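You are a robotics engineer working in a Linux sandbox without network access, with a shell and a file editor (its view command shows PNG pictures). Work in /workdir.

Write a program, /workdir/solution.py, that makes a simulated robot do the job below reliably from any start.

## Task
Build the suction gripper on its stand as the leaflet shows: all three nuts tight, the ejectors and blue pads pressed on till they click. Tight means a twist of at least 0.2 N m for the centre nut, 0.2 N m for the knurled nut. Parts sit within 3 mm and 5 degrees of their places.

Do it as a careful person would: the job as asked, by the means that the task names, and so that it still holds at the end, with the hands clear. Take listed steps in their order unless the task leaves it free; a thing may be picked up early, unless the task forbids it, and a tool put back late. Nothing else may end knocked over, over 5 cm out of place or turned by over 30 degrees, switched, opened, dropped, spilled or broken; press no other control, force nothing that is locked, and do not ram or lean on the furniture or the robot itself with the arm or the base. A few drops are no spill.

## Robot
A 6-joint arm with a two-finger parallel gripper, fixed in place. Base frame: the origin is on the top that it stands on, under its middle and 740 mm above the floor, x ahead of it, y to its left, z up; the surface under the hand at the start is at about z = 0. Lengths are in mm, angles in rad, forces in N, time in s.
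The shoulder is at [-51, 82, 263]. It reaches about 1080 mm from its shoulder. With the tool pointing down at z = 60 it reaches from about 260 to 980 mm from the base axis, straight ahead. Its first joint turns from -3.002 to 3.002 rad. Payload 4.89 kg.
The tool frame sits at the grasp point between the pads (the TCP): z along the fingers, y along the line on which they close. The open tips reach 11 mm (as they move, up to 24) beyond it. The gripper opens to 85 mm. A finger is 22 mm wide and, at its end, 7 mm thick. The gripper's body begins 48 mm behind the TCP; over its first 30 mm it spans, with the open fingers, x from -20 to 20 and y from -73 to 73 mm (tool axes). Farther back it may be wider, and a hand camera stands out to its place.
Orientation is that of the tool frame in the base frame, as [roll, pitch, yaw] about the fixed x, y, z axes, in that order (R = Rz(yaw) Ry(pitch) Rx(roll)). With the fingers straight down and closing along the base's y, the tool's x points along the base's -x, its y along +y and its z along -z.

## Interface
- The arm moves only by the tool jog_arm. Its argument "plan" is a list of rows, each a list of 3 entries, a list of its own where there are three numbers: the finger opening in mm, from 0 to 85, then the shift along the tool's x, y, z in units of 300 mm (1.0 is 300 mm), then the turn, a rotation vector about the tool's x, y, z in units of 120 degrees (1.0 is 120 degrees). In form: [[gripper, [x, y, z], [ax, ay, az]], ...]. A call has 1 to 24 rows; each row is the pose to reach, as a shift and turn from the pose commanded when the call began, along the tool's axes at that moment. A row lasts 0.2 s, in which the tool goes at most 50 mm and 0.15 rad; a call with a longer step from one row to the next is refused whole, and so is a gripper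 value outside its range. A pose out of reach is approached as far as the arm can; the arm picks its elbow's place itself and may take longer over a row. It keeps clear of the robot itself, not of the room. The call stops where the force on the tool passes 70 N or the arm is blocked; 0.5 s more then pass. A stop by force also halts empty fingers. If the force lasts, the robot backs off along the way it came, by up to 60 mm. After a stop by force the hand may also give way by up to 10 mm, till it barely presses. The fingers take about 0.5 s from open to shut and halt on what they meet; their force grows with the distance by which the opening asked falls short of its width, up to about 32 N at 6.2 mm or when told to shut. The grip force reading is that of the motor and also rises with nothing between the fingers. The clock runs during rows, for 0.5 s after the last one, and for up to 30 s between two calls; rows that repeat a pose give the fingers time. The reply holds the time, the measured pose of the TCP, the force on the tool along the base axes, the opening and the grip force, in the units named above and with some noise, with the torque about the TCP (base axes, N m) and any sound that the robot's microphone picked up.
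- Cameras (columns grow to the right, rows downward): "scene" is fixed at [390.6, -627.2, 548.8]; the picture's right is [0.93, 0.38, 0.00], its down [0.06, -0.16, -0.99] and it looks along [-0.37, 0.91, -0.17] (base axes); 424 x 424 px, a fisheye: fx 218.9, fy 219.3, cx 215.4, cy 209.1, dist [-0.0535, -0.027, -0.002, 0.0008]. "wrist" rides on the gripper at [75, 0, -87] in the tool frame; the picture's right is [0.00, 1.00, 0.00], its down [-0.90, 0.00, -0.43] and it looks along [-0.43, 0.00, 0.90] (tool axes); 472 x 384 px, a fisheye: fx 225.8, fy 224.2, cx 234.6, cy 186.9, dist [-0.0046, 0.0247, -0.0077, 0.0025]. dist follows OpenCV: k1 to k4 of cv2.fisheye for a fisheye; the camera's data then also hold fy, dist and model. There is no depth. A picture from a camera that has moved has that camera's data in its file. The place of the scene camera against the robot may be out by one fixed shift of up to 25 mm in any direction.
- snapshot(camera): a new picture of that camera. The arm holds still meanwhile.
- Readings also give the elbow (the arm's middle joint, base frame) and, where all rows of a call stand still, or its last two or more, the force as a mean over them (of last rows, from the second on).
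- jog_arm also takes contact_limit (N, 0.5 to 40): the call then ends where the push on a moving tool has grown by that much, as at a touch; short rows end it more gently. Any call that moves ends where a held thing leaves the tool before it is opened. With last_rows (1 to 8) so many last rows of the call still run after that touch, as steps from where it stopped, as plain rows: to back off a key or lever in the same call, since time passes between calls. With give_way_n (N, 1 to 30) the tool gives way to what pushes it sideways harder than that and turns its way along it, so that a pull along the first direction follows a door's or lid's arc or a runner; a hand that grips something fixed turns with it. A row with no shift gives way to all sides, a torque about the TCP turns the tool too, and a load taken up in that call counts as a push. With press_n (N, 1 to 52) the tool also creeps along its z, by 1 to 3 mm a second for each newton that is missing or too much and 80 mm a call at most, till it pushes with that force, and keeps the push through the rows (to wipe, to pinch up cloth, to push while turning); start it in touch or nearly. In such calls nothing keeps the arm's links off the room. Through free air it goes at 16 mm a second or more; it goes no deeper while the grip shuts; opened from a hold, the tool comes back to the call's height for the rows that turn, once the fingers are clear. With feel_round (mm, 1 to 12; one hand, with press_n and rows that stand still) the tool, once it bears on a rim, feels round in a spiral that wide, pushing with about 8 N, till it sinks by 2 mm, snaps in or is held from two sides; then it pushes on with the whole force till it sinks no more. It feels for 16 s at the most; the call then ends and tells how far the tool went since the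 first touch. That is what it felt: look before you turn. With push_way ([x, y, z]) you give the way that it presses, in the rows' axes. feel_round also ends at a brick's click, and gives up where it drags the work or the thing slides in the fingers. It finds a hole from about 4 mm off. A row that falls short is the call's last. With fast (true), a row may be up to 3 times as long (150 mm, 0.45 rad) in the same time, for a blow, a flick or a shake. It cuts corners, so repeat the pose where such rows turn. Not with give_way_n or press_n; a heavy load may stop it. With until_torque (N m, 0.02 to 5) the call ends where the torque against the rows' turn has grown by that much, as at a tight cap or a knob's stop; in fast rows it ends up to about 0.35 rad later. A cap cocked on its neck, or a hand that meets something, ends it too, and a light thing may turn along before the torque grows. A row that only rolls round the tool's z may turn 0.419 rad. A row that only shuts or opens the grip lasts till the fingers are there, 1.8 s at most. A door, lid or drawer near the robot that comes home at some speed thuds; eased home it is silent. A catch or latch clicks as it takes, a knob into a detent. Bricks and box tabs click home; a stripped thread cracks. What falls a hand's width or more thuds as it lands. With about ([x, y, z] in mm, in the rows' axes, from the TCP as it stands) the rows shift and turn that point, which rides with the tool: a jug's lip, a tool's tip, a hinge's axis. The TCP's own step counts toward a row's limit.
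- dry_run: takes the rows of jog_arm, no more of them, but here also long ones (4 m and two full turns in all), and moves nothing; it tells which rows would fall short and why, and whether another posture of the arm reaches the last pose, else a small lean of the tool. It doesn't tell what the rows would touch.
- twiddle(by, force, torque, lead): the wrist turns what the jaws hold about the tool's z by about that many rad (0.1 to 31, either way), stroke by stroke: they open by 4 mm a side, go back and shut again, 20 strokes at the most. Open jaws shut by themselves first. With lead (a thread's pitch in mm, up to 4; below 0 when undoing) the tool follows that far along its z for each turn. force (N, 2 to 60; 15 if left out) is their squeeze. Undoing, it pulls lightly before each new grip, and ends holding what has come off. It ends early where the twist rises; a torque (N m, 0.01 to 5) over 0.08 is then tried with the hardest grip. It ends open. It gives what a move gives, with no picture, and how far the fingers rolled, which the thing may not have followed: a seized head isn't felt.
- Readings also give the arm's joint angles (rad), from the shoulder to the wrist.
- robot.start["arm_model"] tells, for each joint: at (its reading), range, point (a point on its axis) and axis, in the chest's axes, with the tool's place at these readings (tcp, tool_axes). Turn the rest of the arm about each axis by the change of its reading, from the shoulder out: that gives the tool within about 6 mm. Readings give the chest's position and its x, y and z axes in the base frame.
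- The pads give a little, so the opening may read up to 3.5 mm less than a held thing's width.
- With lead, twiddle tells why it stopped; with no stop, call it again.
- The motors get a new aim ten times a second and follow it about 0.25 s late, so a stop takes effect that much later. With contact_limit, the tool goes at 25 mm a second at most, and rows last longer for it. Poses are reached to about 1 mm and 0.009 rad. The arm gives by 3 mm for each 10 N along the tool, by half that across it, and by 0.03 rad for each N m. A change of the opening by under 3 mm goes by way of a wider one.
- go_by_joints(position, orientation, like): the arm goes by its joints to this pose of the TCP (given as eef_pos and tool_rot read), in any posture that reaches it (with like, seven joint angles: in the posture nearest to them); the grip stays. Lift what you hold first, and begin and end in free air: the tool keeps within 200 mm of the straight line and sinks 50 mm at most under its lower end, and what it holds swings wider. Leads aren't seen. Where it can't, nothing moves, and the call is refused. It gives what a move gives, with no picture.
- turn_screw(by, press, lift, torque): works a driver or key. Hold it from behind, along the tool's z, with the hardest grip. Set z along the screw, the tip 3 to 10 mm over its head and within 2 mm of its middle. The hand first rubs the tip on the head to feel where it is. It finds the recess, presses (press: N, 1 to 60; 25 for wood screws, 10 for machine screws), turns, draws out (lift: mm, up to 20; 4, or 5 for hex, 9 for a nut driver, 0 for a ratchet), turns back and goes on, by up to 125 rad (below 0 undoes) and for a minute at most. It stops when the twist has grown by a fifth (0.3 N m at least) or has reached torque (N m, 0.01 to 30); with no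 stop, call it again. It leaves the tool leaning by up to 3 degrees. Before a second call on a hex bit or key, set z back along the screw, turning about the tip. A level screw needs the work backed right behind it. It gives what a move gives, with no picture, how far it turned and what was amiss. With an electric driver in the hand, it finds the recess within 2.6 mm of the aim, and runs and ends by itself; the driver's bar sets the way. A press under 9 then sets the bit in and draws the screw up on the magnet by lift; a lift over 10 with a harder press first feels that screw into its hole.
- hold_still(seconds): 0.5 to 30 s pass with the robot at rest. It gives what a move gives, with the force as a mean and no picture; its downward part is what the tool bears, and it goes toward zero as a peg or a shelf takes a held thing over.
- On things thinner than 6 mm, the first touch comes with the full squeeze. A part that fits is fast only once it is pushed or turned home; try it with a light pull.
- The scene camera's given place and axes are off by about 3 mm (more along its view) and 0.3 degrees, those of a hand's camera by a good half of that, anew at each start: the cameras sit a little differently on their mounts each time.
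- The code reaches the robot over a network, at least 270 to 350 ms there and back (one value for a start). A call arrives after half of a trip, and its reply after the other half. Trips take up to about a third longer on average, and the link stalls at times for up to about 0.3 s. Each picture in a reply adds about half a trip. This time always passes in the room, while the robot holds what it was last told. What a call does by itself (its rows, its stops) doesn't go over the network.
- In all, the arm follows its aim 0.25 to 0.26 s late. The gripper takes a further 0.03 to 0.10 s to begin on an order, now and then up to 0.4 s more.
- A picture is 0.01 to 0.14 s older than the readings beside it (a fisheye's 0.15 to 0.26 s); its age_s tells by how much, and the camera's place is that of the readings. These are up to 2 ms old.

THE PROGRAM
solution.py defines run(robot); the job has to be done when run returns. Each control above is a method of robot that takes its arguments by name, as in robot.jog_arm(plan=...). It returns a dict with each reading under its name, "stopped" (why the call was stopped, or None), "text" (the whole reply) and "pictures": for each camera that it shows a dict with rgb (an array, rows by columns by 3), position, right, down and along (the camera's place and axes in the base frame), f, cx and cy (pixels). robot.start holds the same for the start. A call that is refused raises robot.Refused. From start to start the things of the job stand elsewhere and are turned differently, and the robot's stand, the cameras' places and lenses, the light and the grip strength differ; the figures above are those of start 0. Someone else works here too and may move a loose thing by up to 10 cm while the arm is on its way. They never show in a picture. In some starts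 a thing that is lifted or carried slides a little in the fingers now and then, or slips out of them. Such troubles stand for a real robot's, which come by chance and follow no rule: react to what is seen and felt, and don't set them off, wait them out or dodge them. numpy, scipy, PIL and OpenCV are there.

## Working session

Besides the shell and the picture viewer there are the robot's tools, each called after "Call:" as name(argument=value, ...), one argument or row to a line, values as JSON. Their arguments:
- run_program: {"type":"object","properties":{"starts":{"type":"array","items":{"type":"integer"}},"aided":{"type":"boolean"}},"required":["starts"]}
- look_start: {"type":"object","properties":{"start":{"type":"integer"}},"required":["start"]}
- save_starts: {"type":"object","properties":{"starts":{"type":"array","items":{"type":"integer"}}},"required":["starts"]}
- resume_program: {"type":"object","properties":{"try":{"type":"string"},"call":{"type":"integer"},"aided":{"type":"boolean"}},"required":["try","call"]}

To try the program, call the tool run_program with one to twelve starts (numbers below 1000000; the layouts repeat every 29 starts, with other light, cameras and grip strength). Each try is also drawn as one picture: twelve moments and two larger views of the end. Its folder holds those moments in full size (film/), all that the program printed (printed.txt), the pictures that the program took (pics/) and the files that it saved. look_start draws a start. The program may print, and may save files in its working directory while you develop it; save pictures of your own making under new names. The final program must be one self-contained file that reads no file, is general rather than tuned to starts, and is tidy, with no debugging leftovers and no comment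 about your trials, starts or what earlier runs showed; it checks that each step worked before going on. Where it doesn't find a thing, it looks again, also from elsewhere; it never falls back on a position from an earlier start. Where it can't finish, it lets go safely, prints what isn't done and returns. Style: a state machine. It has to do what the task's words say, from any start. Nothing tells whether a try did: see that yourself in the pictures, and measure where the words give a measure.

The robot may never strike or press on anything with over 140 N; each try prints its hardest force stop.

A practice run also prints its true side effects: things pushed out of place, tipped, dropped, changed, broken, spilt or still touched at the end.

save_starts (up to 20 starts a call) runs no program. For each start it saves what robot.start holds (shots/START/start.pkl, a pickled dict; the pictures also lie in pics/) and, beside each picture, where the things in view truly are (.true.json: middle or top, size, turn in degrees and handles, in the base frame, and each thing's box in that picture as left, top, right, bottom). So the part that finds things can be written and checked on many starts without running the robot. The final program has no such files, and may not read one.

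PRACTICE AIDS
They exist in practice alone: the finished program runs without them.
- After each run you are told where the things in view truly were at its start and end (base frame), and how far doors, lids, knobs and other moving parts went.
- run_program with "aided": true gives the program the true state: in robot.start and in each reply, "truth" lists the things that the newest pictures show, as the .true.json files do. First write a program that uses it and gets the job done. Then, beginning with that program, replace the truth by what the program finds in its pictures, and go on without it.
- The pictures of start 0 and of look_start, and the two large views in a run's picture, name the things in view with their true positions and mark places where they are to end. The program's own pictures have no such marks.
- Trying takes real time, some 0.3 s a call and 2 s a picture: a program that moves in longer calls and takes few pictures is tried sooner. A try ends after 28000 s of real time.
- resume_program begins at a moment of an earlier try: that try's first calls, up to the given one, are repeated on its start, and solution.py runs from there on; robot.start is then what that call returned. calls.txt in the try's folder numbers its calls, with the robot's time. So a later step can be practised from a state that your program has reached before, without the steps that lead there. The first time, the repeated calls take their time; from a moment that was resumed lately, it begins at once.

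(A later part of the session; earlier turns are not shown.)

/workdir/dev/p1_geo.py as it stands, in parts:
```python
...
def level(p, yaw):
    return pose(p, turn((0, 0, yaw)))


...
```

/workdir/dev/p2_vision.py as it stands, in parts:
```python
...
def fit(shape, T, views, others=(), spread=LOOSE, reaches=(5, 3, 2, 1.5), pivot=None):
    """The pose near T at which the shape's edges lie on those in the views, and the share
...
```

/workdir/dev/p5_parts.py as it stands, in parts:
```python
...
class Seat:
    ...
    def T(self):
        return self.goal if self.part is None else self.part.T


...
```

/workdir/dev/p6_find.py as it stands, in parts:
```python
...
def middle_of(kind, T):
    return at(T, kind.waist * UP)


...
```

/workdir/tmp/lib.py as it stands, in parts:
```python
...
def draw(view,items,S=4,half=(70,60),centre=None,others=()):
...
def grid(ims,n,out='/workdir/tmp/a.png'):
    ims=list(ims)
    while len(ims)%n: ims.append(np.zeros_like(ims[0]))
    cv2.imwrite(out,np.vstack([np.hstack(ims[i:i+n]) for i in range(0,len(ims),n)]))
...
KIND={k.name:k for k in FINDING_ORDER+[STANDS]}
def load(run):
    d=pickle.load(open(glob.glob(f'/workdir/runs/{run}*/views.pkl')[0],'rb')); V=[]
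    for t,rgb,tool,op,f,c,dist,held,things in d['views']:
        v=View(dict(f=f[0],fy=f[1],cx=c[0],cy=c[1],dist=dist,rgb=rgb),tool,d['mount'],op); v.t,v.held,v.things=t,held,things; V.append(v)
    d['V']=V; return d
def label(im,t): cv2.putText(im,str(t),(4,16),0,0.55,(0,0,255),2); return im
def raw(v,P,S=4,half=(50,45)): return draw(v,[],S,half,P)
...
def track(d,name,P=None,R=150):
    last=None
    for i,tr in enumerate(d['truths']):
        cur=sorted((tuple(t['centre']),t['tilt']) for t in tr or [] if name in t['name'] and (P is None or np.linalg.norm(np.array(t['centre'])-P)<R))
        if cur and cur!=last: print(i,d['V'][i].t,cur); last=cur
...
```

```bash
cd /workdir; cat dev/p4_hand.py; cat dev/p3_world.py
```

```text
# -------------------------------------------------------------------- motion

def between(A, B, step=45.0, angle=0.135):
    """Poses on the straight way from A (left out) to B."""
    way, vector = B[:3, 3] - A[:3, 3], gap(A, B)[3:]
    count = int(max(np.linalg.norm(way) / step, np.linalg.norm(vector) / angle)) + 1
    return [pose(A[:3, 3] + way * f, A[:3, :3] @ turn(vector * f))
            for f in np.arange(1, count + 1) / count]


WOBBLE = [spin(*[angle] * 3) for angle in (0.014, -0.011, 0.008, -0.005, 0.003, -0.0015, 0)]


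class Hand:
    """The robot's controls in terms of poses.  T is the measured pose of the tool
    and aim the commanded one; sure tells whether aim is known exactly."""

    def __init__(self, robot):
        self.robot = robot
        self.opening, self.snapped = 85.0, False
        self.note(robot.start, lost=True)
        self.sightings = []
        self.mount = inverse(self.T) @ given_pose(robot.start["pictures"]["wrist"])
        self.first_view = self.view(robot.start["pictures"]["wrist"])

    def note(self, reply, lost=False):
        self.reply = reply
        self.T = pose(reply["eef_pos"], Rotation.from_euler("xyz", reply["tool_rot"]).as_matrix())
        self.force = np.array(reply.get("mean force", reply["wrist_force"]), float)
        self.width = reply["width"]
        self.listen(reply)
        if lost:
            self.aim, self.sure = self.T, False
        return reply

    def listen(self, reply):
        sounds = [line for line in reply.get("text", "").splitlines() if line.startswith("heard")]
        self.snapped |= any("snap" in sound or "click" in sound for sound in sounds)

    def rows(self, poses):
        steps = [gap(self.aim, T) for T in poses]
        return [[float(self.opening), (s[:3] / 300).tolist(), (s[3:] / (2 * PI / 3)).tolist()]
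                for s in steps]

    def follow(self, poses, **options):
        """Goes through the poses; returns why it was stopped, or None."""
        while poses:
            count = 1
            while count < min(24, len(poses)) and np.linalg.norm(gap(self.aim, poses[count])[3:]) < 2.7:
                count += 1
            batch, poses = poses[:count], poses[count:]
            reply = self.robot.jog_arm(plan=self.rows(batch), **options)
            stop = reply["stopped"] or next((words for words in ("out of reach", "leant on something") if words in reply["text"]), None)
            self.aim = batch[-1]
            self.note(reply, lost=bool(stop))
            if stop:
                return stop
        return None

    def line(self, T, step=45.0, **options):
        return self.follow(between(self.aim, T, step), **options)

    def feel(self, T, limit):
        """Goes slowly to T; tells whether it touched something on the way."""
        return self.line(T, 5.0, contact_limit=limit) is not None

    def settle(self, T, tolerance):
        """Goes to T and shakes the joints loose till the tool stands within that tolerance sideways."""
        self.resync()
        poses = between(self.aim, T, 12.0)
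        for shaken in range(3):
            stop, off = self.follow(poses), gap(T, self.T)[:2]
            if stop or np.linalg.norm(off) < tolerance:
                return
            poses = [T @ shift(*-0.8 * off * shaken) @ wobble for wobble in WOBBLE]

    def resync(self):
        """Makes the commanded pose known again; the tool has to be in free air."""
        if not self.sure:
            with contextlib.suppress(self.robot.Refused):
                self.swing(self.aim, self.reply["joint angles"])

    def swing(self, T, joints):
        """Goes to T by the joints, in the posture nearest to those."""
        angles = Rotation.from_matrix(T[:3, :3]).as_euler("xyz")
        self.note(self.robot.go_by_joints(position=T[:3, 3].tolist(), orientation=angles.tolist(), like=list(joints)))
        self.aim, self.sure = T, True

    def press(self, force, rows, **options):
        """Pushes along the tool, giving way sideways or feeling round."""
        options = options or {"give_way_n": 1.5}
        self.note(self.robot.jog_arm(plan=self.rows([self.aim] * rows), press_n=force, **options), lost=True)

    def twiddle(self, by, **options):
        return self.note(self.robot.twiddle(by=by, **options), lost=True)

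    def grip(self, opening):
        self.opening = float(np.clip(opening, 0, 85))
        self.follow([self.aim])

    def rest(self, seconds=0.5):
        self.note(self.robot.hold_still(seconds=seconds))

    def view(self, picture):
        """A picture's own data give the pose of its moment, apart from two fixed shifts
        against the readings: one in the tool's axes and one in the base's."""
        given = given_pose(picture)
        self.sightings.append((self.T, given))
        tools, cameras = np.array(self.sightings[:14]).transpose(1, 0, 2, 3)
        terms = np.vstack([np.hstack([T[:3, :3], np.eye(3)]) for T in tools] + [0.1 * np.eye(6)[3:]])
        shifts = np.linalg.lstsq(terms, np.r_[(cameras - tools)[:, :3, 3].ravel(), 0, 0, 0], rcond=None)[0]
        twist = Rotation.from_matrix(tools[:, :3, :3].transpose(0, 2, 1) @ cameras[:, :3, :3]).mean()
        tool = shift(*-shifts[3:]) @ given @ inverse(pose(shifts[:3], twist.as_matrix()))
        return View(picture, tool, self.mount, self.width)

    def look(self):
        reply = self.robot.snapshot(camera="wrist")
        self.listen(reply)
        return self.view(reply["pictures"]["wrist"])


# --------------------------------------------------------- obstacles and ways

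class Thing:
    """A shape in its place, with the latest views that show it there."""

    def __init__(self, shape, T, kind=None, views=()):
        self.shape, self.T, self.kind, self.views = shape, T, kind, list(views)

    def room(self, centres, radii=0.0, cap=40.0):
        """The least distance between this thing and those spheres, up to the cap."""
        solid = self.shape.solid
        local = self.T[:3, :3].T @ (centres.T - self.T[:3, 3:])
        near = np.maximum(solid.low[:, None] - local, local - solid.high[:, None]).max(0) - radii < cap
        if not near.any():
            return cap
        return min(cap, (solid.distances(local[:, near].T).min(0) - (radii + np.zeros(len(near)))[near]).min())


def blockers(things):
    return [(thing.shape.solid, thing.T) for thing in things]


WRIST_SPHERES = np.array([(0, 0, -95, 39), (0, 0, -130, 40), (0, 0, -170, 42), (0, 0, -210, 44),
                          (0, 0, -260, 46), (80, 0, -100, 26), (48, 0, -120, 24)], float)
CASINGS = np.array([-17, 8, 21, 3, 3])      # from the upper arm on, how far each link stands out of its spheres


def spacing(spheres, others):
    return (np.linalg.norm(spheres[:, None, :3] - others[:, :3], axis=2) - spheres[:, 3:] - others[:, 3]).min()


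class Planner:
    """Finds ways on which the arm and the points that ride on the tool touch nothing."""

    def __init__(self, kinematics, home):
        self.arm, self.home = kinematics, kinematics.coordinates(home)

    def body(self, T, points):
        """Spheres that cover the arm at this pose and the places of the points,
        or None if it is out of reach or brings the robot too near to itself."""
        q = self.arm.joints(T)
        if q is None:
            return None
        links = self.arm.spheres(q)
        trunk, forearm, wrist = links[:3].reshape(-1, 4), links[4], links[5:].reshape(-1, 4)
        head = np.c_[at(T, WRIST_SPHERES[:, :3]), WRIST_SPHERES[:, 3]]
        load = np.c_[at(T, points), np.zeros(len(points))]
        hand = np.vstack([head, load[::len(load) // 120 + 1]])
        if spacing(hand, trunk) < 28 or spacing(wrist, trunk) < 15 or spacing(hand, forearm) < 24:
            return None
        links[2:, :, 3] += CASINGS[:, None]
        return np.vstack([*links[2:], head + (0, 0, 0, 3)]), load[:, :3]

    def each_room(self, T, body, things, caps):
        spheres, load = body
        size = np.sqrt(((load - T[:3, 3]) ** 2).sum(1).max(initial=0))
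        for thing, cap in zip(things, caps):
            room = thing.room(spheres[:, :3], spheres[:, 3], cap)
            if len(load) and apart(thing.T, T) < size + thing.shape.solid.radius + cap:
                room = thing.room(load, cap=room)
            yield room

    def rooms(self, T, points, things):
        body = self.body(T, points)
        return None if body is None else np.array(list(self.each_room(T, body, things, itertools.repeat(40.0))))

    def free(self, T, points, things, least):
        """Whether the pose is in reach, with that much room (one figure, or one for each thing)."""
        body, least = self.body(T, points), np.broadcast_to(least, len(things))
        return body is not None and all(room >= cap for room, cap in zip(self.each_room(T, body, things, least), least))

    def leg(self, a, b, step=45.0):
        """Poses from a (left out) to b, both given as the arm's coordinates."""
        count = 1
        while True:
            poses = [self.arm.tool(a + f * (b - a)) for f in np.linspace(0, 1, count + 1)]
            steps = np.array([gap(A, B) for A, B in zip(poses, poses[1:])])
            need = max(np.linalg.norm(steps[:, :3], axis=1).max(), 320 * np.linalg.norm(steps[:, 3:], axis=1).max()) / step
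            if need <= 1:
                return poses[1:]
            count = int(count * need) + 1

    def way(self, A, B, points, things, margin=15.0):
        """Poses that lead from A to B, with a halt at each corner, or None."""
        a, b = self.arm.coordinates(A), self.arm.coordinates(B)
        end = self.rooms(B, points, things)
        if end is None or a is None:
            return None
        begin = self.rooms(A, points, things)
        least = np.minimum(margin, np.minimum(end, end if begin is None else begin) - 2)

        def clear(c, d, step=15.0):
            poses = self.leg(c, d, step)[:-1 if d is b else None]
            poses = [T for T in poses if begin is not None or apart(T, A) > 60]
            return all(self.free(T, points, things, least) for T in poses)

        for route in itertools.chain(self.routes(a, b), self.grown_routes(a, b, clear)):
            stops = [a, *route, b]
            legs = [(c, d) for c, d in zip(stops, stops[1:]) if np.abs(c - d).max() > 1e-6]
            if all(clear(c, d, step) for step in (60, 15) for c, d in legs):
                return [T for c, d in legs for T in self.leg(c, d) + [self.arm.tool(d)]][:-2] + [B]
        return None

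    def routes(self, a, b):
        """The plain routes, lowest first."""
        def raised(c, height, reach):
            via = c.copy()
            via[2] = max(height, c[2])
            via[1] = np.clip(c[1], reach, 700 - 1.5 * via[2] if self.arm.flipped else 860 - 0.3 * via[2])
            return via

        yield []
        for reach, height in itertools.product((0, 330, 430), (100, 160, 220, 300)):
            up_a, up_b = raised(a, height, reach), raised(b, height, reach)
            yield from ([up_a, up_b], [up_a, np.r_[up_a[:3], up_b[3:]], up_b], [up_a, np.r_[up_b[:3], up_a[3:]], up_b])

    def grown_routes(self, a, b, clear):
        """A route found by growing a tree of random steps from each end till the two meet."""
        random, scale = np.random.default_rng(0), np.array([500, 1, 1, 250, 250, 100])
        trees = [[a]], [[b]]
        for i in range(240):
            tree, other = trees[i % 2], trees[1 - i % 2]
            branch = tree[random.integers(len(tree))]
            pull = self.arm.coordinates(self.arm.tool(branch[-1]) @ shift(z=-60)) if i < 6 else None
            node = branch[-1] + (random.normal(size=6) + (0, 0, 0.7, 0, 0, 0)) * 60 / scale if pull is None else pull
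            if not clear(branch[-1], node):
                continue
            tree.append(branch + [node])
            nearest = min(other, key=lambda nodes: np.linalg.norm((nodes[-1] - node) * scale))
            for route in itertools.islice(self.routes(node, nearest[-1]), 0, 13, 6):
                stops = [node, *route, nearest[-1]]
                if all(clear(c, d, 60) for c, d in zip(stops, stops[1:])):
                    yield (branch + stops + nearest[-2::-1])[::-1 if i % 2 else 1][1:-1]


# ------------------------------------------------------------------ the bench

MAT_LENGTH, MAT_DEPTH = 1280.0, 700.0
MAT = Shape([block(MAT_LENGTH / 2, MAT_DEPTH / 2, -40, 0)]).rim(0, MAT_LENGTH / 2, MAT_DEPTH / 2, GREEN)


def is_green(colours):
    red, green, blue = np.moveaxis(colours, -1, 0)
    return (green > 1.12 * red + 3) & (green > 0.98 * blue) & (green > 45)


def find_mat(views):
    """The pose of the green mat: x along it, y toward its back, where the robot stands."""
    cell, count = 10.0, 300
    steps = (np.arange(count) - (count - 1) / 2) * cell
    points = np.stack([*np.meshgrid(steps, steps), np.zeros((count, count))], -1).reshape(-1, 3)
    green, seen = np.zeros((2, len(points)), bool)
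    for view in views:
        near = np.flatnonzero(np.linalg.norm(points - view.eye, axis=1) < 2.6 * view.eye[2])
        near = near[view.sees(points[near])]
        seen[near] = True
        green[near] |= is_green(view.colours(points[near]))
    votes = np.where(green, 1.0, -0.4 * seen).reshape(count, count).astype(np.float32)
    best = (-np.inf,)
    for degrees in np.arange(0, 180, 1.5):
        matrix = cv2.getRotationMatrix2D(((count - 1) / 2,) * 2, degrees, 1)
        sums = cv2.boxFilter(cv2.warpAffine(votes, matrix, (count, count)), -1,
                             (int(MAT_LENGTH / cell), int(MAT_DEPTH / cell)), normalize=False)
        _, score, _, (column, row) = cv2.minMaxLoc(sums)
        best = max(best, (score, np.radians(degrees), steps[column] - cell / 2, steps[row] - cell / 2))
    score, yaw, x, y = best
    T = level((0, 0, 0), yaw) @ shift(x, y)
    if at(inverse(T), (0, 0, 0))[1] < 0:
        T = T @ spin(z=PI)
    return fit(MAT, T, views, spread=(30, 30, 0.1, 1e-4, 1e-4, 0.03), reaches=(8, 5, 3))[0], score


PANEL = Shape([(-MAT_LENGTH / 2 - 20, MAT_DEPTH / 2 - 5, 0, MAT_LENGTH / 2 + 20, MAT_DEPTH / 2 + 80, 720)])
ROBOT_STAND = Shape([(-150, -235, 76, 150, 140, 100)], [(0, 0, 0, 76, 132), (-100, -180, 100, 1300, 45)])
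SLOPE = np.array([0, 0.451, 0.892])
LEAFLET, LEAFLET_ZONE = (Shape([(-half, 0.506 * z + 1, 0, half, 195, z + 19) for z in range(0, 266, 19)])
                         for half in (212, 320))
LEAFLET.line((-210, 0, 0), (210, 0, 0), -SLOPE, (1, 0, 0))
for end in (-1, 1):
    LEAFLET.line((210 * end, 0, 0), (210 * end, 0, 0) + 200 * SLOPE, (end, 0, 0), (1, 0, 0))


def find_leaflet(mat, views):
    """The pose of the leaflet's lower edge, which stands on the back half of the mat."""
    across, rising = np.linspace(-190, 190, 12), np.linspace(10, 70, 4)
    inside = [(x, 0, 0) + 14 * SLOPE for x in across] + [(x, 0, 0) + s * SLOPE for x in (-198, 198) for s in rising]
    outside = [(x, -12, 0) for x in across] + [(x, 0, 0) + s * SLOPE for x in (-222, 222) for s in rising]
    points, signs = np.array(inside + outside), np.repeat([-1, 1], len(inside))
    poses = [mat @ level((x, y, 0), yaw) for x in range(-300, 301, 10) for y in range(-20, 221, 10)
             for yaw in np.arange(-0.35, 0.36, 0.04)]
    points = np.array([at(T, points) for T in poses])
    scores = sum(((is_green(view.colours(points)) - 0.5) * view.sees(points) * signs).mean(1)
                 for view in views) / len(views)
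    T = poses[scores.argmax()]
    board = Shape([(-200, 100, 0, 200, 195, 1)])
    board.tops = LEAFLET.tops
    return fit(board, T, views, spread=(20, 20, 0.1, 1e-4, 1e-4, 0.05), reaches=(6, 4, 2))
```

```bash
cd /workdir; cat dev/p2_vision.py | cut -c1-160
```

```text
# -------------------------------------------------------------------- vision

ANY = (0, 0, 0)
LIGHT, PALE, DARK = (0.5, 0.3, 0.2), (0.7, -0.2, 0.4), (-0.25, -0.5, -0.25)
RED, GREEN, BLUE, GOLD = (0.5, -0.7, -0.1), (-1.0, 1.0, 0.0), (-0.3, -0.5, 0.8), (0.4, 0.3, -0.8)
HOLE = (-0.8, -0.1, -0.1)


def circle(z, radius, x=0.0, y=0.0):
    """Points, tangents and outward directions."""
    count = int(np.clip(4 * radius, 14, 80))
    out = np.array([heading(2 * PI * i / count) for i in range(count)])
    return (x, y, z) + radius * out, np.cross(UP, out), out


def segment(begin, end):
    """Points and tangents."""
    begin, end = np.array(begin, float), np.array(end, float)
    length, along = np.linalg.norm(end - begin), unit(end - begin)
    steps = np.linspace(2, length - 2, int(np.clip(length / 2, 8, 60)))
    return begin + steps[:, None] * along, np.tile(along, (len(steps), 1))


class Shape:
    """A solid and the edges that it shows.  A cue is the mix of red, green and
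    blue in which the inner side of an edge is the brighter one."""

    def __init__(self, boxes=(), rods=()):
        self.solid = Solid(boxes, rods)
        self.tops, self.corners, self.flanks = np.zeros((0, 14)), np.zeros((0, 9)), np.zeros((0, 7))

    def skin(self):
        return self.solid.skin(7)

    @staticmethod
    def _rows(table, *columns):
        count = len(columns[0])
        return np.vstack([table, np.hstack([np.broadcast_to(c, (count, np.shape(c)[-1])) for c in columns])])

    def ring(self, z, radius, cue, x=0.0, y=0.0, wall=0.0, face=1):
        """A circle on a top face (or, at -1, a bottom face), with a wall of that height behind it."""
        self.tops = self._rows(self.tops, *circle(z, radius, x, y), cue, [wall, face])
        return self

    def line(self, begin, end, out, cue, wall=0.0):
        self.tops = self._rows(self.tops, *segment(begin, end), out, cue, [wall, 1])
        return self

    def rim(self, z, half_x, half_y, cue, wall=0.0):
        """A rectangle round a top face, with a wall of that height under it."""
        for s in (-1, 1):
            self.line((s * half_x, -half_y, z), (s * half_x, half_y, z), (s, 0, 0), cue, wall)
            self.line((-half_x, s * half_y, z), (half_x, s * half_y, z), (0, s, 0), cue, wall)
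        return self

    def flank(self, z0, z1, radius, cue, x=0.0, y=0.0):
        """The two sides of an upright rod."""
        heights = np.linspace(z0, z1, max(3, int((z1 - z0) / 1.5)))
        self.flanks = self._rows(self.flanks, np.outer(heights, UP) + (x, y, 0), [radius], cue)
        return self

    def silhouette(self, cue, pieces):
        """The outline of these pieces of the solid, from whatever side it is seen."""
        for i in pieces:
            (x, y, z), half = self.solid.middle[i], self.solid.half[i]
            if i >= self.solid.rods:
                corners = [circle(z + s * half[2], half[0], x, y)[:2] for s in (-1, 1)]
                if half[2] > 3:
                    self.flank(z - half[2] + 1, z + half[2] - 1, half[0], cue, x, y)
            else:
                ends = [np.array(signs) for signs in itertools.product((-1, 1), repeat=3)]
                corners = [segment(a * half + (x, y, z), b * half + (x, y, z))
                           for a, b in itertools.combinations(ends, 2) if a @ b == 1]
            for points, along in corners:
                self.corners = self._rows(self.corners, points, along, cue)
        return self

    def _top_edges(self, eye, pixel):
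        """A wall that faces the eye has a foot, and a crease that may not show;
        the two are left out where they blur into one."""
        rows = self.tops[unit(eye - self.tops[:, :3])[:, 2] * self.tops[:, 13] > 0.2]
        (wall, face), sight = rows[:, 12:].T, eye - rows[:, :3]
        rows = np.c_[rows[:, :12], np.ones(len(rows))]
        facing = (sight * rows[:, 6:9]).sum(1)
        width = wall * facing / np.hypot(facing, sight[:, 2]) / np.linalg.norm(sight, axis=1) / pixel
        feet, creases = rows[width > 2.8], rows[width > 2.8]
        feet[:, 2] -= (wall * face)[width > 2.8]
        creases[:, 9:] = 0
        return [rows[width < 0.5], feet, creases]

    def _flank_edges(self, eye):
        toward = (eye - self.flanks[:, :3]) * (1, 1, 0)
        ratio = self.flanks[:, 3:4] / np.maximum(np.linalg.norm(toward, axis=1, keepdims=True), 1e-6)
        seen = ratio[:, 0] < 0.4
        flanks, toward, ratio = self.flanks[seen], unit(toward[seen]), ratio[seen]
        for side in (-1, 1):
            out = ratio * toward + side * np.sqrt(1 - ratio ** 2) * np.cross(UP, toward)
            yield np.column_stack([flanks[:, :3] + flanks[:, 3:4] * out, 0 * out + UP,
                                   out, flanks[:, 4:], np.ones(len(out))])

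    def _silhouette_edges(self, eye):
        points = self.corners[:, :3]
        out = unit(np.cross(self.corners[:, 3:6], eye - points))
        left, right = (self.solid.covers(points + s * out, eye) for s in (-0.1, 0.1))
        out[right] *= -1
        return np.column_stack([self.corners[:, :6], out, self.corners[:, 6:], np.ones(len(out))])[left != right]

    def edges(self, eye, pixel):
        """Rows of point, tangent, outward direction, cue and whether the edge has to show."""
        return np.vstack([*self._top_edges(eye, pixel), *self._flank_edges(eye), self._silhouette_edges(eye)])


def given_pose(picture):
    axes = np.column_stack([picture[k] for k in ("right", "down", "along")])
    return pose(picture["position"], Rotation.from_matrix(axes).as_matrix())


class View:
    """One fisheye picture, taken at this tool pose.  mount is the camera's pose on the tool."""

    def __init__(self, picture, tool, mount, opening):
        self.focal = np.array([picture["f"], picture["fy"]])
        self.centre = np.array([picture["cx"], picture["cy"]])
        self.dist = np.array(picture["dist"])
        self.rgb = np.asarray(picture["rgb"], np.uint8)
        self.tool, self.opening, self.gain = tool, opening, 1.0
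        self.remount(mount)
        self._slopes = None

    def remount(self, mount):
        self.pose = self.tool @ mount
        self.eye = self.pose[:3, 3]
        self.clear = np.zeros(self.rgb.shape[:2], np.uint8)
        cv2.circle(self.clear, tuple(int(c) for c in self.centre), self.rgb.shape[1] // 2 - 2, 1, -1)
        for skin in gripper_solid(self.opening).skins(20):
            cv2.fillConvexPoly(self.clear, cv2.convexHull(np.int32(self.project(at(self.tool, skin)) + 0.5)), 0)
        self.clear = cv2.erode(self.clear, np.ones((7, 7)), borderValue=0).astype(bool)

    def _stretch(self, angle):
        square, k = angle * angle, self.dist
        return 1 + square * (k[0] + square * (k[1] + square * (k[2] + square * k[3])))

    def project(self, points, camera=None):
        camera = self.pose if camera is None else camera
        q = (points - camera[:3, 3]) @ camera[:3, :3]
        radius = np.maximum(np.hypot(q[..., 0], q[..., 1]), 1e-9)
        angle = np.minimum(np.arctan2(radius, q[..., 2]), 1.45)
        scale = angle * self._stretch(angle) / radius
        return self.centre + self.focal * q[..., :2] * scale[..., None]

    def rays(self, pixels):
        xy = (np.asarray(pixels, float) - self.centre) / self.focal
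        radius = angle = np.maximum(np.linalg.norm(xy, axis=-1, keepdims=True), 1e-9)
        for _ in range(8):
            angle = radius / self._stretch(angle)
        return np.concatenate([xy * np.sin(angle) / radius, np.cos(angle)], -1) @ self.pose[:3, :3].T

    def on_plane(self, pixels, height):
        rays = self.rays(pixels)
        return self.eye + rays * (height - self.eye[2]) / np.minimum(rays[..., 2:], -1e-3)

    def sees(self, points, others=()):
        """Which points are in the picture and behind neither the gripper nor others."""
        pixels = np.clip(np.int32(self.project(points) + 0.5), 0, np.array(self.clear.shape[::-1]) - 1)
        seen = self.clear[pixels[..., 1], pixels[..., 0]]
        for solid, T in others:
            back = inverse(T)
            local, eye = at(back, points[seen]), at(back, self.eye)
            near = np.linalg.norm(np.cross(unit(local - eye), eye), axis=1) < solid.radius + 2
            if near.any():
                near[near] = solid.hides(local[near], eye)
                seen[seen] = ~near
        return seen

    def colours(self, points):
        return self.sample(self.rgb, self.project(points)).astype(float)

    @staticmethod
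    def sample(image, pixels):
        count = pixels.size // 2
        grid = np.resize(pixels.astype(np.float32), (count // 256 + 1, 256, 2))
        values = cv2.remap(image, grid, None, cv2.INTER_CUBIC, borderMode=cv2.BORDER_REPLICATE)
        return values.reshape(-1, 3)[:count].reshape(*pixels.shape[:-1], 3)

    def contrast(self, pixels, normals, cues):
        """Edge strength at pixels (n, m, 2) across normals (n, 2), in grey levels a pixel."""
        if self._slopes is None:
            smooth = cv2.GaussianBlur(self.rgb.astype(np.float32), (0, 0), 0.5)
            self._slopes = [cv2.Scharr(smooth, -1, *d, scale=1 / 32) for d in ((1, 0), (0, 1))]
        slope = self.gain * sum(self.sample(s, pixels) * normals[:, None, i, None] for i, s in enumerate(self._slopes))
        return np.where(cues.any(1)[:, None], -np.einsum("nmc,nc->nm", slope, cues),
                        np.sqrt((slope ** 2).mean(2)))


class Outline:
    """The edges of a shape that one view should show, and where it shows them."""

    def __init__(self, shape, T, view, others=()):
        rows = shape.edges(at(inverse(T), view.eye), 1 / view.focal[0])
        rows = rows[view.sees(at(T, rows[:, :3]), [(shape.solid, T), *others])]
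        self.view, self.points, self.cues, self.due = view, rows[:, :3], rows[:, 9:12], rows[:, 12] > 0
        self.pixels = view.project(at(T, self.points))
        along = unit(view.project(at(T, self.points + 0.2 * rows[:, 3:6])) - self.pixels)
        out = view.project(at(T, self.points + 0.2 * rows[:, 6:9])) - self.pixels
        normals = along[:, ::-1] * (1, -1)
        self.normals = normals * np.where((normals * out).sum(1) < 0, -1, 1)[:, None]
        self.found, self.weights = self.pixels, np.zeros(len(rows))

    def search(self, reach):
        """Looks that many pixels to each side of every point for its edge."""
        if not len(self.points):
            return self
        pitch = 0.25 if reach < 2.5 else 0.5
        steps = np.arange(-reach - 0.5, reach + 0.51, pitch)
        strength = self.view.contrast(self.pixels[:, None] + steps[:, None] * self.normals[:, None],
                                      self.normals, self.cues)
        before, here, after = strength[:, :-2], strength[:, 1:-1], strength[:, 2:]
        peaks = np.where((here >= before) & (here > after), np.maximum(here, 0), 0)
        best = (peaks * np.exp(-0.7 * (steps[1:-1] / reach) ** 2)).argmax(1)
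        rows = np.arange(len(best))
        before, here, after = before[rows, best], here[rows, best], after[rows, best]
        fine = np.clip(0.5 * (after - before) / np.maximum(2 * here - before - after, 1e-6), -1, 1)
        self.found = self.pixels + (steps[1:-1][best] + pitch * fine)[:, None] * self.normals
        self.weights = np.clip((peaks[rows, best] - 2.5) / 8, 0, 1)
        return self

    def best_shift(self, reach):
        """The share of the outline that meets edges at the best shift within reach, and that shift in pixels."""
        steps = np.arange(-reach, reach + 1, 1.5)
        shifts, due = np.stack(np.meshgrid(steps, steps), -1).reshape(-1, 2), np.flatnonzero(self.due)[::2]
        if len(due) < 6:
            return 0.0, shifts[0]
        strength = self.view.contrast(self.pixels[due, None] + shifts, self.normals[due], self.cues[due])
        shares = np.clip(strength / 10, -0.3, 1).sum(0) / max(len(due), 12)
        return shares.max(), shifts[shares.argmax()]

    def misses(self, T, camera=None):
        return ((self.view.project(at(T, self.points), camera) - self.found) * self.normals).sum(-1)

    def slopes(self, T, pivot):
        """How the misses change with each of the six steps of a pivot that carries T."""
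        moved = np.array([at(pivot @ step @ inverse(pivot) @ T, self.points) for step in SMALL_STEPS])
        return ((self.view.project(moved) - self.pixels) * self.normals).sum(-1).T / SMALL


SMALL = FIXED = 1e-5
SMALL_STEPS = [nudged(np.eye(4), step) for step in SMALL * np.eye(6)]
LOOSE = np.array([20, 20, 20, 0.3, 0.3, 0.3])


def solve(misses, slopes, weights, scale, off, spread):
    """The step that best cancels the misses (pixels), discounting those beyond scale,
    for unknowns that stand at off and are expected within spread of zero."""
    stiffness = (0.5 / np.asarray(spread, float)) ** 2
    step = np.zeros(len(off))
    for _ in range(5):
        trust = weights / (1 + ((misses + slopes @ step) / scale) ** 2) ** 2
        step = -np.linalg.solve(slopes.T @ (trust[:, None] * slopes) + np.diag(stiffness),
                                slopes.T @ (trust * misses) + stiffness * off)
    return step


def fit(shape, T, views, others=(), spread=LOOSE, reaches=(5, 3, 2, 1.5), pivot=None):
    """The pose near T at which the shape's edges lie on those in the views, and the share
    of its edges found there.  spread is the play in the axes of the pivot, level if not given."""
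    pivot = anchor = level(T[:3, 3], yaw_of(T)) if pivot is None else pivot
    carried = inverse(pivot) @ T
    for reach in reaches:
        outlines = [Outline(shape, T, view, others).search(reach) for view in views]
        weights = np.concatenate([o.weights for o in outlines])
        if weights.sum() < 6:
            return T, 0.0
        misses = np.concatenate([o.misses(T) for o in outlines])
        slopes = np.vstack([o.slopes(T, pivot) for o in outlines])
        pivot = nudged(pivot, solve(misses, slopes, weights, 0.55 * reach, gap(anchor, pivot), spread))
        T = pivot @ carried
    hits = np.concatenate([(np.minimum(2 * o.weights, 1) * (np.abs(o.misses(T)) < 0.8))[o.due] for o in outlines])
    return T, hits.sum() / max(len(hits), 25)


def calibrate(shape, T, views, mount):
    """The camera's pose on the tool and the pose of a level shape, from views of it."""
    first_mount, first_T = mount, T
    spread = np.array([5, 5, 6, 0.006, 0.006, 0.006, 20, 20, FIXED, FIXED, FIXED, 0.2])
    for reach in (8, 6, 4, 3, 2, 1.5, 1.5):
        outlines = [Outline(shape, T, view).search(reach) for view in views]
        misses = np.concatenate([o.misses(T) for o in outlines])
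        by_mount = [np.concatenate([o.misses(T, o.view.pose @ step) for o in outlines]) for step in SMALL_STEPS]
        slopes = np.hstack([(np.array(by_mount) - misses).T / SMALL, np.vstack([o.slopes(T, T) for o in outlines])])
        weights = np.concatenate([o.weights for o in outlines])
        step = solve(misses, slopes, weights, 0.55 * reach, np.r_[gap(first_mount, mount), gap(first_T, T)], spread)
        mount, T = nudged(mount, step[:6]), nudged(T, step[6:])
        for view in views:
            view.remount(mount)
    return mount, T, np.average(np.abs(misses) < 0.8, weights=weights)
```

```bash
cd /workdir; sed -n 195,225p runs/026_start21/log.txt | cut -c1-220; echo; grep -n "SAY" runs/026_start25/log.txt | head -40 | cut -c1-160
```

```text
  637.8   settle [-0.49  0.56 -0.43 -0.03  0.04  0.03] 6.3 s
  640.2   press 10 {} off [ 0.36 -0.26  1.92] tilt 0.1 yaw -0.0 F [ 0.21 -0.3  -1.3 ]
  642.6   press 10 {} off [ 0.19 -0.54 -1.48] tilt 0.0 yaw -0.0 F [0.15 0.   7.07]
  643.9   press 2 {} off [-0.09 -0.4  -1.48] tilt 0.0 yaw -0.0 F [ 1.24 -0.93  3.47]
  647.1     look 71
  647.1   height -1.4979748497016487
  647.1 SAY the pad plate is on
  647.1 plan pad plate [ 297.39 -130.73    9.01] tilt 7 aside False ('cost 3.5 sq 0 flip 0 open 68 back 48 worldlean 19', 'tip', array([0.  , 0.58, 1.57])) cpu 0.5
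  653.5     look 72
  653.5   refresh True [-0.49 -0.41 -0.69  1.24 -0.35 -0.14]
  656.2   settle [-0.09  0.21  0.06 -0.13  0.13 -0.2 ] 2.7 s
  658.7   feel [-0.05  0.31 -0.49]
  660.4   grip 0 56.1 [0.21 0.12 0.53]
  660.4     look 73
  660.4   hold q 0.85 change [ 0.17  0.13 -0.76 -0.16 -0.05 -0.35] mid [-0.1  -0.18 18.52] w 56.1
  662.9   feel [-0.55 -0.55 -0.2 ]
  665.4     look 74
  665.4   hold q 0.93 change [-0.16 -0.04  0.13 -0.08 -0.03  0.08] mid [ 0.07 -0.16 18.4 ] w 56.1
  669.4     reply ['stopped in row 5: the force on the tool passed its limit at 70 N (the readings are from after the stop); the c']
  669.4   feel touched [ 0.72  0.35 -4.93]
  672.2     look 75
  672.2   refresh True [-0.05  0.43 -0.    0.87 -0.14  0.2 ]
  672.2 SAY put the pad plate aside
  672.2 plan pad plate [ 330.82 -213.39   -0.  ] tilt 1 aside False ('cost 0.1 sq 1 flip 0 open 68 back 48 worldlean 0', 'tip', array([ 0. , -0. ,  1.5])) cpu 0.2
  674.3     look 76
  674.3   refresh True [-0.02  0.    0.    0.02  0.17 -0.01]
  677.0   settle [-0.41 -0.09 -0.44 -0.35  0.09  0.24] 2.7 s
  679.7   feel [-0.04  0.38 -0.03]
  681.4   grip 0 56.0 [0.04 0.05 1.73]
  681.4     look 77
  681.4   hold q 0.94 change [ 0.5   0.13 -1.22  0.08  0.07 -0.01] mid [-0.49 -0.1  18.52] w 56.0

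20:   94.7 SAY found 9 of 17 parts
52:  225.1 SAY put the pad plate aside
70:  271.4 SAY put the pad aside
85:  297.4 SAY put the pad aside
106:  367.4 SAY put the knurled nut aside
128:  407.7 SAY the flange adapter is on
150:  442.5 SAY the cross beam is on
191:  669.3 SAY the centre nut is on
206:  695.8 SAY put the pad aside
224:  727.4 SAY the pad plate is on
245:  773.0 SAY the pad plate is on
259:  809.1 SAY pick: the knurled nut can't be measured steadily
270:  863.1 SAY pick: the knurled nut can't be measured steadily
281:  890.4 SAY pick: the knurled nut can't be measured steadily
301:  950.9 SAY put the knurled nut aside
312: 1010.2 SAY pick: the knurled nut can't be measured steadily
333: 1112.9 SAY put the knurled nut aside
344: 1142.6 SAY pick: the knurled nut can't be measured steadily
359: 1192.6 SAY put the knurled nut aside
370: 1215.7 SAY pick: the knurled nut can't be measured steadily
391: 1276.3 SAY put the knurled nut aside
409: 1329.8 SAY put the knurled nut aside
430: 1367.2 SAY put the knurled nut aside
451: 1413.9 SAY put the knurled nut aside
472: 1450.9 SAY put the knurled nut aside
493: 1510.2 SAY put the knurled nut aside
504: 1529.4 SAY pick: the knurled nut can't be measured steadily
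525: 1590.1 SAY put the knurled nut aside
536: 1616.8 SAY pick: the knurled nut can't be measured steadily
551: 1673.7 SAY put the knurled nut aside
562: 1689.6 SAY pick: the knurled nut can't be measured steadily
573: 1716.2 SAY pick: the knurled nut can't be measured steadily
594: 1769.1 SAY put the knurled nut aside
614: 1799.1 SAY put the knurled nut aside
629: 1844.0 SAY put the knurled nut aside
671: 2085.5 SAY the knurled nut is on
682: 2116.3 SAY pick: the knurled nut can't be measured steadily
700: 2168.0 SAY put the knurled nut aside
718: 2207.1 SAY put the knurled nut aside
739: 2245.5 SAY put the knurled nut aside
```

```bash
cd /workdir; ls runs/026_start21; grep -n "70 N" runs/026_start*/log.txt | cut -c1-120 | head; grep -n -B1 -A1 "^ *6[67][0-9]\.\|66[5-9]\." runs/026_start21/calls.txt | head -12 | cut -c1-250; sed -n 245,345p runs/026_start25/log.txt | cut -c1-210
```

```text
calls.txt
film
film.png
log.txt
pics
printed.txt
solution.py
views.pkl
runs/026_start21/log.txt:213:  669.4     reply ['stopped in row 5: the force on the tool passed its limit at 70 N (the r
runs/026_start22/log.txt:194:  627.3     reply ['stopped in row 1: the force on the tool passed its limit at 70 N (the r
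257-257 662.9 s jog_arm
258:258 665.4 s jog_arm
259:259 665.7 s snapshot
260:260 667.4 s jog_arm
261:261 669.4 s jog_arm
262-262 670.6 s jog_arm
  773.0 SAY the pad plate is on
  777.9     look 90
  780.9     look 91
  780.9   detect 2 []
  780.9 plan knurled nut [399.27   6.9    0.02] tilt 0 aside False ('cost 0.0 sq 1 flip 0 open 40 back 48 worldlean 0', 'tip', array([0. , 0. , 3.1])) cpu 0.9
  786.4     look 92
  786.4   refresh True [   2.15   -1.97   13.98 -180.     -0.03    0.  ]
  786.4 plan knurled nut [401.86   5.55  14.  ] tilt 180 aside False ('cost 7.6 sq 0 flip 0 open 40 back 48 worldlean 29', 'tip', array([ 1.87, -3.23,  5.88])) cpu 13.2
  804.4     look 93
  804.4   refresh True [ -1.67  -2.47  14.   180.     0.11   0.  ]
  804.4 plan knurled nut [399.61   7.5   -0.  ] tilt 0 aside False ('cost 0.0 sq 1 flip 0 open 40 back 48 worldlean 0', 'tip', array([0. , 0. , 3.1])) cpu 0.4
  809.1     look 94
  809.1   refresh True [   1.62   -2.16   14.   -180.      0.04   -0.  ]
  809.1 plan knurled nut [401.73   5.83  14.  ] tilt 180 aside False ('cost 7.6 sq 0 flip 0 open 40 back 48 worldlean 29', 'tip', array([ 1.87, -3.23,  5.88])) cpu 14.4
  809.1 SAY pick: the knurled nut can't be measured steadily
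  825.9 plan knurled nut [401.73   5.83  14.  ] tilt 180 aside False ('cost 7.6 sq 0 flip 0 open 40 back 48 worldlean 29', 'tip', array([ 1.87, -3.23,  5.88])) cpu 12.5
  842.0     look 95
  842.0   refresh True [ -1.59  -2.14  14.   180.     0.1    0.  ]
  842.0 plan knurled nut [399.64   7.49  -0.  ] tilt 0 aside False ('cost 0.0 sq 1 flip 0 open 40 back 48 worldlean 0', 'tip', array([0. , 0. , 3.1])) cpu 0.5
  847.4     look 96
  847.4   refresh True [   1.57   -2.52   14.   -180.      0.06   -0.  ]
  847.4 plan knurled nut [401.8    5.46  14.  ] tilt 180 aside False ('cost 7.6 sq 0 flip 0 open 40 back 48 worldlean 29', 'tip', array([ 1.87, -3.23,  5.88])) cpu 11.2
  863.1     look 97
  863.1   refresh True [ -1.72  -2.67  14.   180.     0.1    0.  ]
  863.1 plan knurled nut [399.45   7.6   -0.  ] tilt 0 aside False ('cost 0.0 sq 1 flip 0 open 40 back 48 worldlean 0', 'tip', array([0. , 0. , 3.1])) cpu 0.4
  863.1 SAY pick: the knurled nut can't be measured steadily
  865.6 plan knurled nut [399.45   7.6   -0.  ] tilt 0 aside False ('cost 0.0 sq 1 flip 0 open 40 back 48 worldlean 0', 'tip', array([0. , 0. , 3.1])) cpu 0.3
  869.5     look 98
  869.5   refresh True [   1.59   -2.23   14.   -180.      0.04   -0.  ]
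  869.5 plan knurled nut [401.55   5.85  14.  ] tilt 180 aside False ('cost 7.6 sq 0 flip 0 open 40 back 48 worldlean 29', 'tip', array([ 1.87, -3.23,  5.88])) cpu 11.7
  886.0     look 99
  886.0   refresh True [ -1.29  -2.23  14.   180.     0.11   0.  ]
  886.0 plan knurled nut [399.73   7.68  -0.  ] tilt 0 aside False ('cost 0.0 sq 1 flip 0 open 40 back 48 worldlean 0', 'tip', array([0. , 0. , 3.1])) cpu 0.2
  890.4     look 100
  890.4   refresh True [   1.19   -2.5    14.   -180.      0.03   -0.  ]
  890.4 plan knurled nut [401.51   5.56  14.  ] tilt 180 aside False ('cost 7.6 sq 0 flip 0 open 40 back 48 worldlean 29', 'tip', array([ 1.87, -3.23,  5.88])) cpu 11.1
  890.4 SAY pick: the knurled nut can't be measured steadily
  903.8 plan knurled nut [401.51   5.56  14.  ] tilt 180 aside False ('cost 7.6 sq 0 flip 0 open 40 back 48 worldlean 29', 'tip', array([ 1.87, -3.23,  5.88])) cpu 14.5
  922.0     look 101
  922.0   refresh True [ -1.34  -2.23  14.   180.     0.1    0.  ]
  922.0 plan knurled nut [399.65   7.38  -0.  ] tilt 0 aside False ('cost 0.0 sq 1 flip 0 open 40 back 48 worldlean 0', 'tip', array([0. , 0. , 3.1])) cpu 0.5
  926.9     look 102
  926.9   refresh True [-0.47 -0.96 -0.    0.   -0.   -0.12]
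  929.9   settle [-0.85 -0.21  0.13  0.09  0.    0.11] 3.0 s
  932.4   feel [0.62 0.22 0.13]
  933.6   grip 0 27.9 [ 0.03 -0.08  0.08]
  933.6     look 103
  933.6   hold q 0.47 change [ 0.14 -0.37  0.    0.   -0.   -0.  ] mid [-0.76  0.37 17.1 ] w 27.9
  935.9   feel [ 0.14 -0.38 -0.07]
  939.1     look 104
  939.1   hold q 0.84 change [ 2.28  0.57  0.64 -0.04 -7.7   0.53] mid [-0.8  -0.2  16.72] w 27.1
  944.0     look 105
  944.0   hold q 0.97 change [-0.    0.3  -0.05 -0.   -0.    0.03] mid [-0.8  -0.5  16.77] w 27.1
  948.0   feel touched [-1.22 -0.4  -5.95]
  950.9     look 106
  950.9   refresh True [   3.1    -1.69   13.98 -180.     -0.01    0.  ]
  950.9 SAY put the knurled nut aside
  950.9 plan knurled nut [405.03   5.7   14.  ] tilt 180 aside False ('cost 7.6 sq 0 flip 0 open 40 back 48 worldlean 29', 'tip', array([ 1.87, -3.23,  5.88])) cpu 20.2
  975.8     look 107
  975.8   refresh True [ -2.27  -2.6   14.   180.     0.09   0.  ]
  975.8 plan knurled nut [402.17   7.62  -0.  ] tilt 0 aside False ('cost 0.0 sq 1 flip 0 open 40 back 48 worldlean 0', 'tip', array([0. , 0. , 3.1])) cpu 0.5
  981.1     look 108
  981.1   refresh True [   1.86   -2.44   14.   -180.      0.01   -0.  ]
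  981.1 plan knurled nut [404.6    5.74  14.  ] tilt 180 aside False ('cost 7.6 sq 0 flip 0 open 40 back 48 worldlean 29', 'tip', array([ 1.87, -3.23,  5.88])) cpu 24.0
 1010.2     look 109
 1010.2   refresh True [ -1.82  -2.07  14.   180.     0.11   0.  ]
 1010.2 plan knurled nut [402.3    7.27  -0.  ] tilt 0 aside False ('cost 0.0 sq 1 flip 0 open 40 back 48 worldlean 0', 'tip', array([0. , 0. , 3.1])) cpu 0.5
 1010.2 SAY pick: the knurled nut can't be measured steadily
 1012.9 plan knurled nut [402.3    7.27  -0.  ] tilt 0 aside False ('cost 0.0 sq 1 flip 0 open 40 back 48 worldlean 0', 'tip', array([0. , 0. , 3.1])) cpu 0.5
 1017.4     look 110
 1017.4   refresh True [   1.88   -2.1    14.   -180.      0.07   -0.  ]
 1017.4 plan knurled nut [404.66   5.73  14.  ] tilt 180 aside False ('cost 7.6 sq 0 flip 0 open 40 back 48 worldlean 29', 'tip', array([ 1.87, -3.23,  5.88])) cpu 21.3
 1043.8     look 111
 1043.8   refresh True [ 1.14 -7.79 -0.    0.    0.    0.03]
 1043.8 plan knurled nut [403.76  13.56  14.  ] tilt 180 aside False ('cost 7.6 sq 0 flip 0 open 40 back 48 worldlean 29', 'tip', array([ 1.87, -3.23,  5.88])) cpu 25.5
 1071.6     look 112
 1071.6   refresh True [ 0.03 -0.08 -0.    0.    0.    0.01]
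 1074.3   settle [-0.07 -0.36 -0.6   0.16 -0.06  0.12] 2.7 s
 1077.0   feel [-0.57 -0.53 -0.45]
 1078.2   grip 0 27.1 [0.05 0.27 0.16]
 1078.2     look 113
 1078.2   hold q 0.53 change [ 1.28  0.22 -0.    0.   -0.   -0.39] mid [ 4.37 -0.19 25.6 ] w 27.1
 1080.6   feel [-0.4  -0.47  0.26]
 1105.8     look 114
 1105.8   hold q 0.61 change [ 0.    0.21 -0.32  0.   -0.   -0.12] mid [ 4.37 -0.38 25.92] w 27.1
 1109.9   feel touched [ 2.79  0.58 -2.09]
 1112.9     look 115
 1112.9   refresh True [ 0.04  0.26 30.07 87.76 23.48 23.55]
 1112.9 SAY put the knurled nut aside
 1112.9 plan knurled nut [457.66  15.11  14.  ] tilt 180 aside False ('cost 7.5 sq 0 flip 0 open 40 back 48 worldlean 29', 'tip', array([-3.23, -1.87,  5.88])) cpu 6.9
 1126.9     look 116
 1126.9   refresh True [ -0.76  -5.3   14.   180.     0.1   -0.  ]
 1126.9 plan knurled nut [462.97  14.47  -0.  ] tilt 0 aside False ('cost 0.0 sq 1 flip 0 open 40 back 48 worldlean 0', 'tip', array([-0. ,  0. ,  3.1])) cpu 0.7
 1131.5     look 117
 1131.5   refresh True [   0.87    2.61   14.   -180.      0.05    0.  ]
 1131.5 plan knurled nut [465.26  12.95  14.  ] tilt 180 aside False ('cost 7.5 sq 0 flip 0 open 40 back 48 worldlean 29', 'tip', array([-3.23, -1.87,  5.88])) cpu 7.1
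 1142.6     look 118
 1142.6   refresh True [-6.3  -0.39 -0.    0.   -0.    0.01]
 1142.6 plan knurled nut [467.29  18.93  14.  ] tilt 180 aside False ('cost 7.5 sq 0 flip 0 open 40 back 48 worldlean 29', 'tip', array([-3.23, -1.87,  5.88])) cpu 12.1
 1142.6 SAY pick: the knurled nut can't be measured steadily
 1156.8 plan knurled nut [467.29  18.93  14.  ] tilt 180 aside False ('cost 7.5 sq 0 flip 0 open 40 back 48 worldlean 29', 'tip', array([-3.23, -1.87,  5.88])) cpu 7.8
```

```bash
cd /workdir; cat > tmp/t1.py <<'E'
exec(open('tmp/lib.py').read())
d=load('026_start25'); V=d['V']
track(d,'knurled') if 0 else None
for i in (92,93,94,102,106,107):
    print(i,[(t['name'],t['centre'],t['tilt']) for t in d['truths'][i] if 'knurled' in t['name']])
k=KIND['knurled nut']; ims=[]
for i in (92,93,94,102):
    v=V[i]; T=[T for n,T in v.things if n=='knurled nut' and abs(T[0,3]-400)<20][0]
    ims.append(label(raw(v,T[:3,3]+(0,0,7-T[2,3]),5,(36,32)),i))
for i in (92,93,94,102):
    v=V[i]; T=[T for n,T in v.things if n=='knurled nut' and abs(T[0,3]-400)<20][0]
    P=middle_of(k,T)
    res=[]
    for G in (level((P[0],P[1],0),0), level((P[0],P[1],0),0)@k.odd[0]):
        res.append(fit(k.shape,G,[v],[],k.spread,(8,5,2.5,1.5)))
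    print(i,[(T[:3,3],round(s,2)) for T,s in res], v.eye)
    ims.append(label(draw(v,[(k.shape,res[0][0])],5,(36,32),P),'up'))
for i in (92,93,94,102):
    v=V[i]; T=[T for n,T in v.things if n=='knurled nut' and abs(T[0,3]-400)<20][0]
    P=middle_of(k,T)
    G,s=fit(k.shape,level((P[0],P[1],0),0)@k.odd[0],[v],[],k.spread,(8,5,2.5,1.5))
    ims.append(label(draw(v,[(k.shape,G)],5,(36,32),P),'down'))
grid(ims,4)
E
OMP_NUM_THREADS=1 python3 tmp/t1.py 2>&1 | cut -c1-250 | head -30
```

```text
92 [('knurled nut', [399.0, 7.0, 7.0], 0), ('knurled nut', [560.0, 166.0, 7.0], 0)]
93 [('knurled nut', [399.0, 7.0, 7.0], 0)]
94 [('knurled nut', [399.0, 7.0, 7.0], 0), ('knurled nut', [560.0, 166.0, 7.0], 0)]
102 [('knurled nut', [399.0, 7.0, 7.0], 0), ('knurled nut', [560.0, 166.0, 7.0], 0)]
106 [('knurled nut', [402.0, 7.0, 7.0], 0), ('knurled nut', [560.0, 166.0, 7.0], 0)]
107 [('knurled nut', [402.0, 7.0, 7.0], 0)]
92 [(array([399.5 ,   6.47,   0.  ]), np.float64(0.64)), (array([401.85,   5.55,  14.  ]), np.float64(0.89))] [328.49  22.54 161.81]
93 [(array([399.59,   7.49,  -0.  ]), np.float64(0.95)), (array([400.79,  13.82,  14.  ]), np.float64(0.85))] [ 368.36 -128.83  110.83]
94 [(array([399.38,   6.61,  -0.  ]), np.float64(0.94)), (array([401.73,   5.83,  14.  ]), np.float64(0.94))] [328.79  24.34 162.61]
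102 [(array([399.4 ,   6.35,  -0.  ]), np.float64(0.96)), (array([401.72,   5.58,  14.  ]), np.float64(0.96))] [329.09  24.74 162.71]
```

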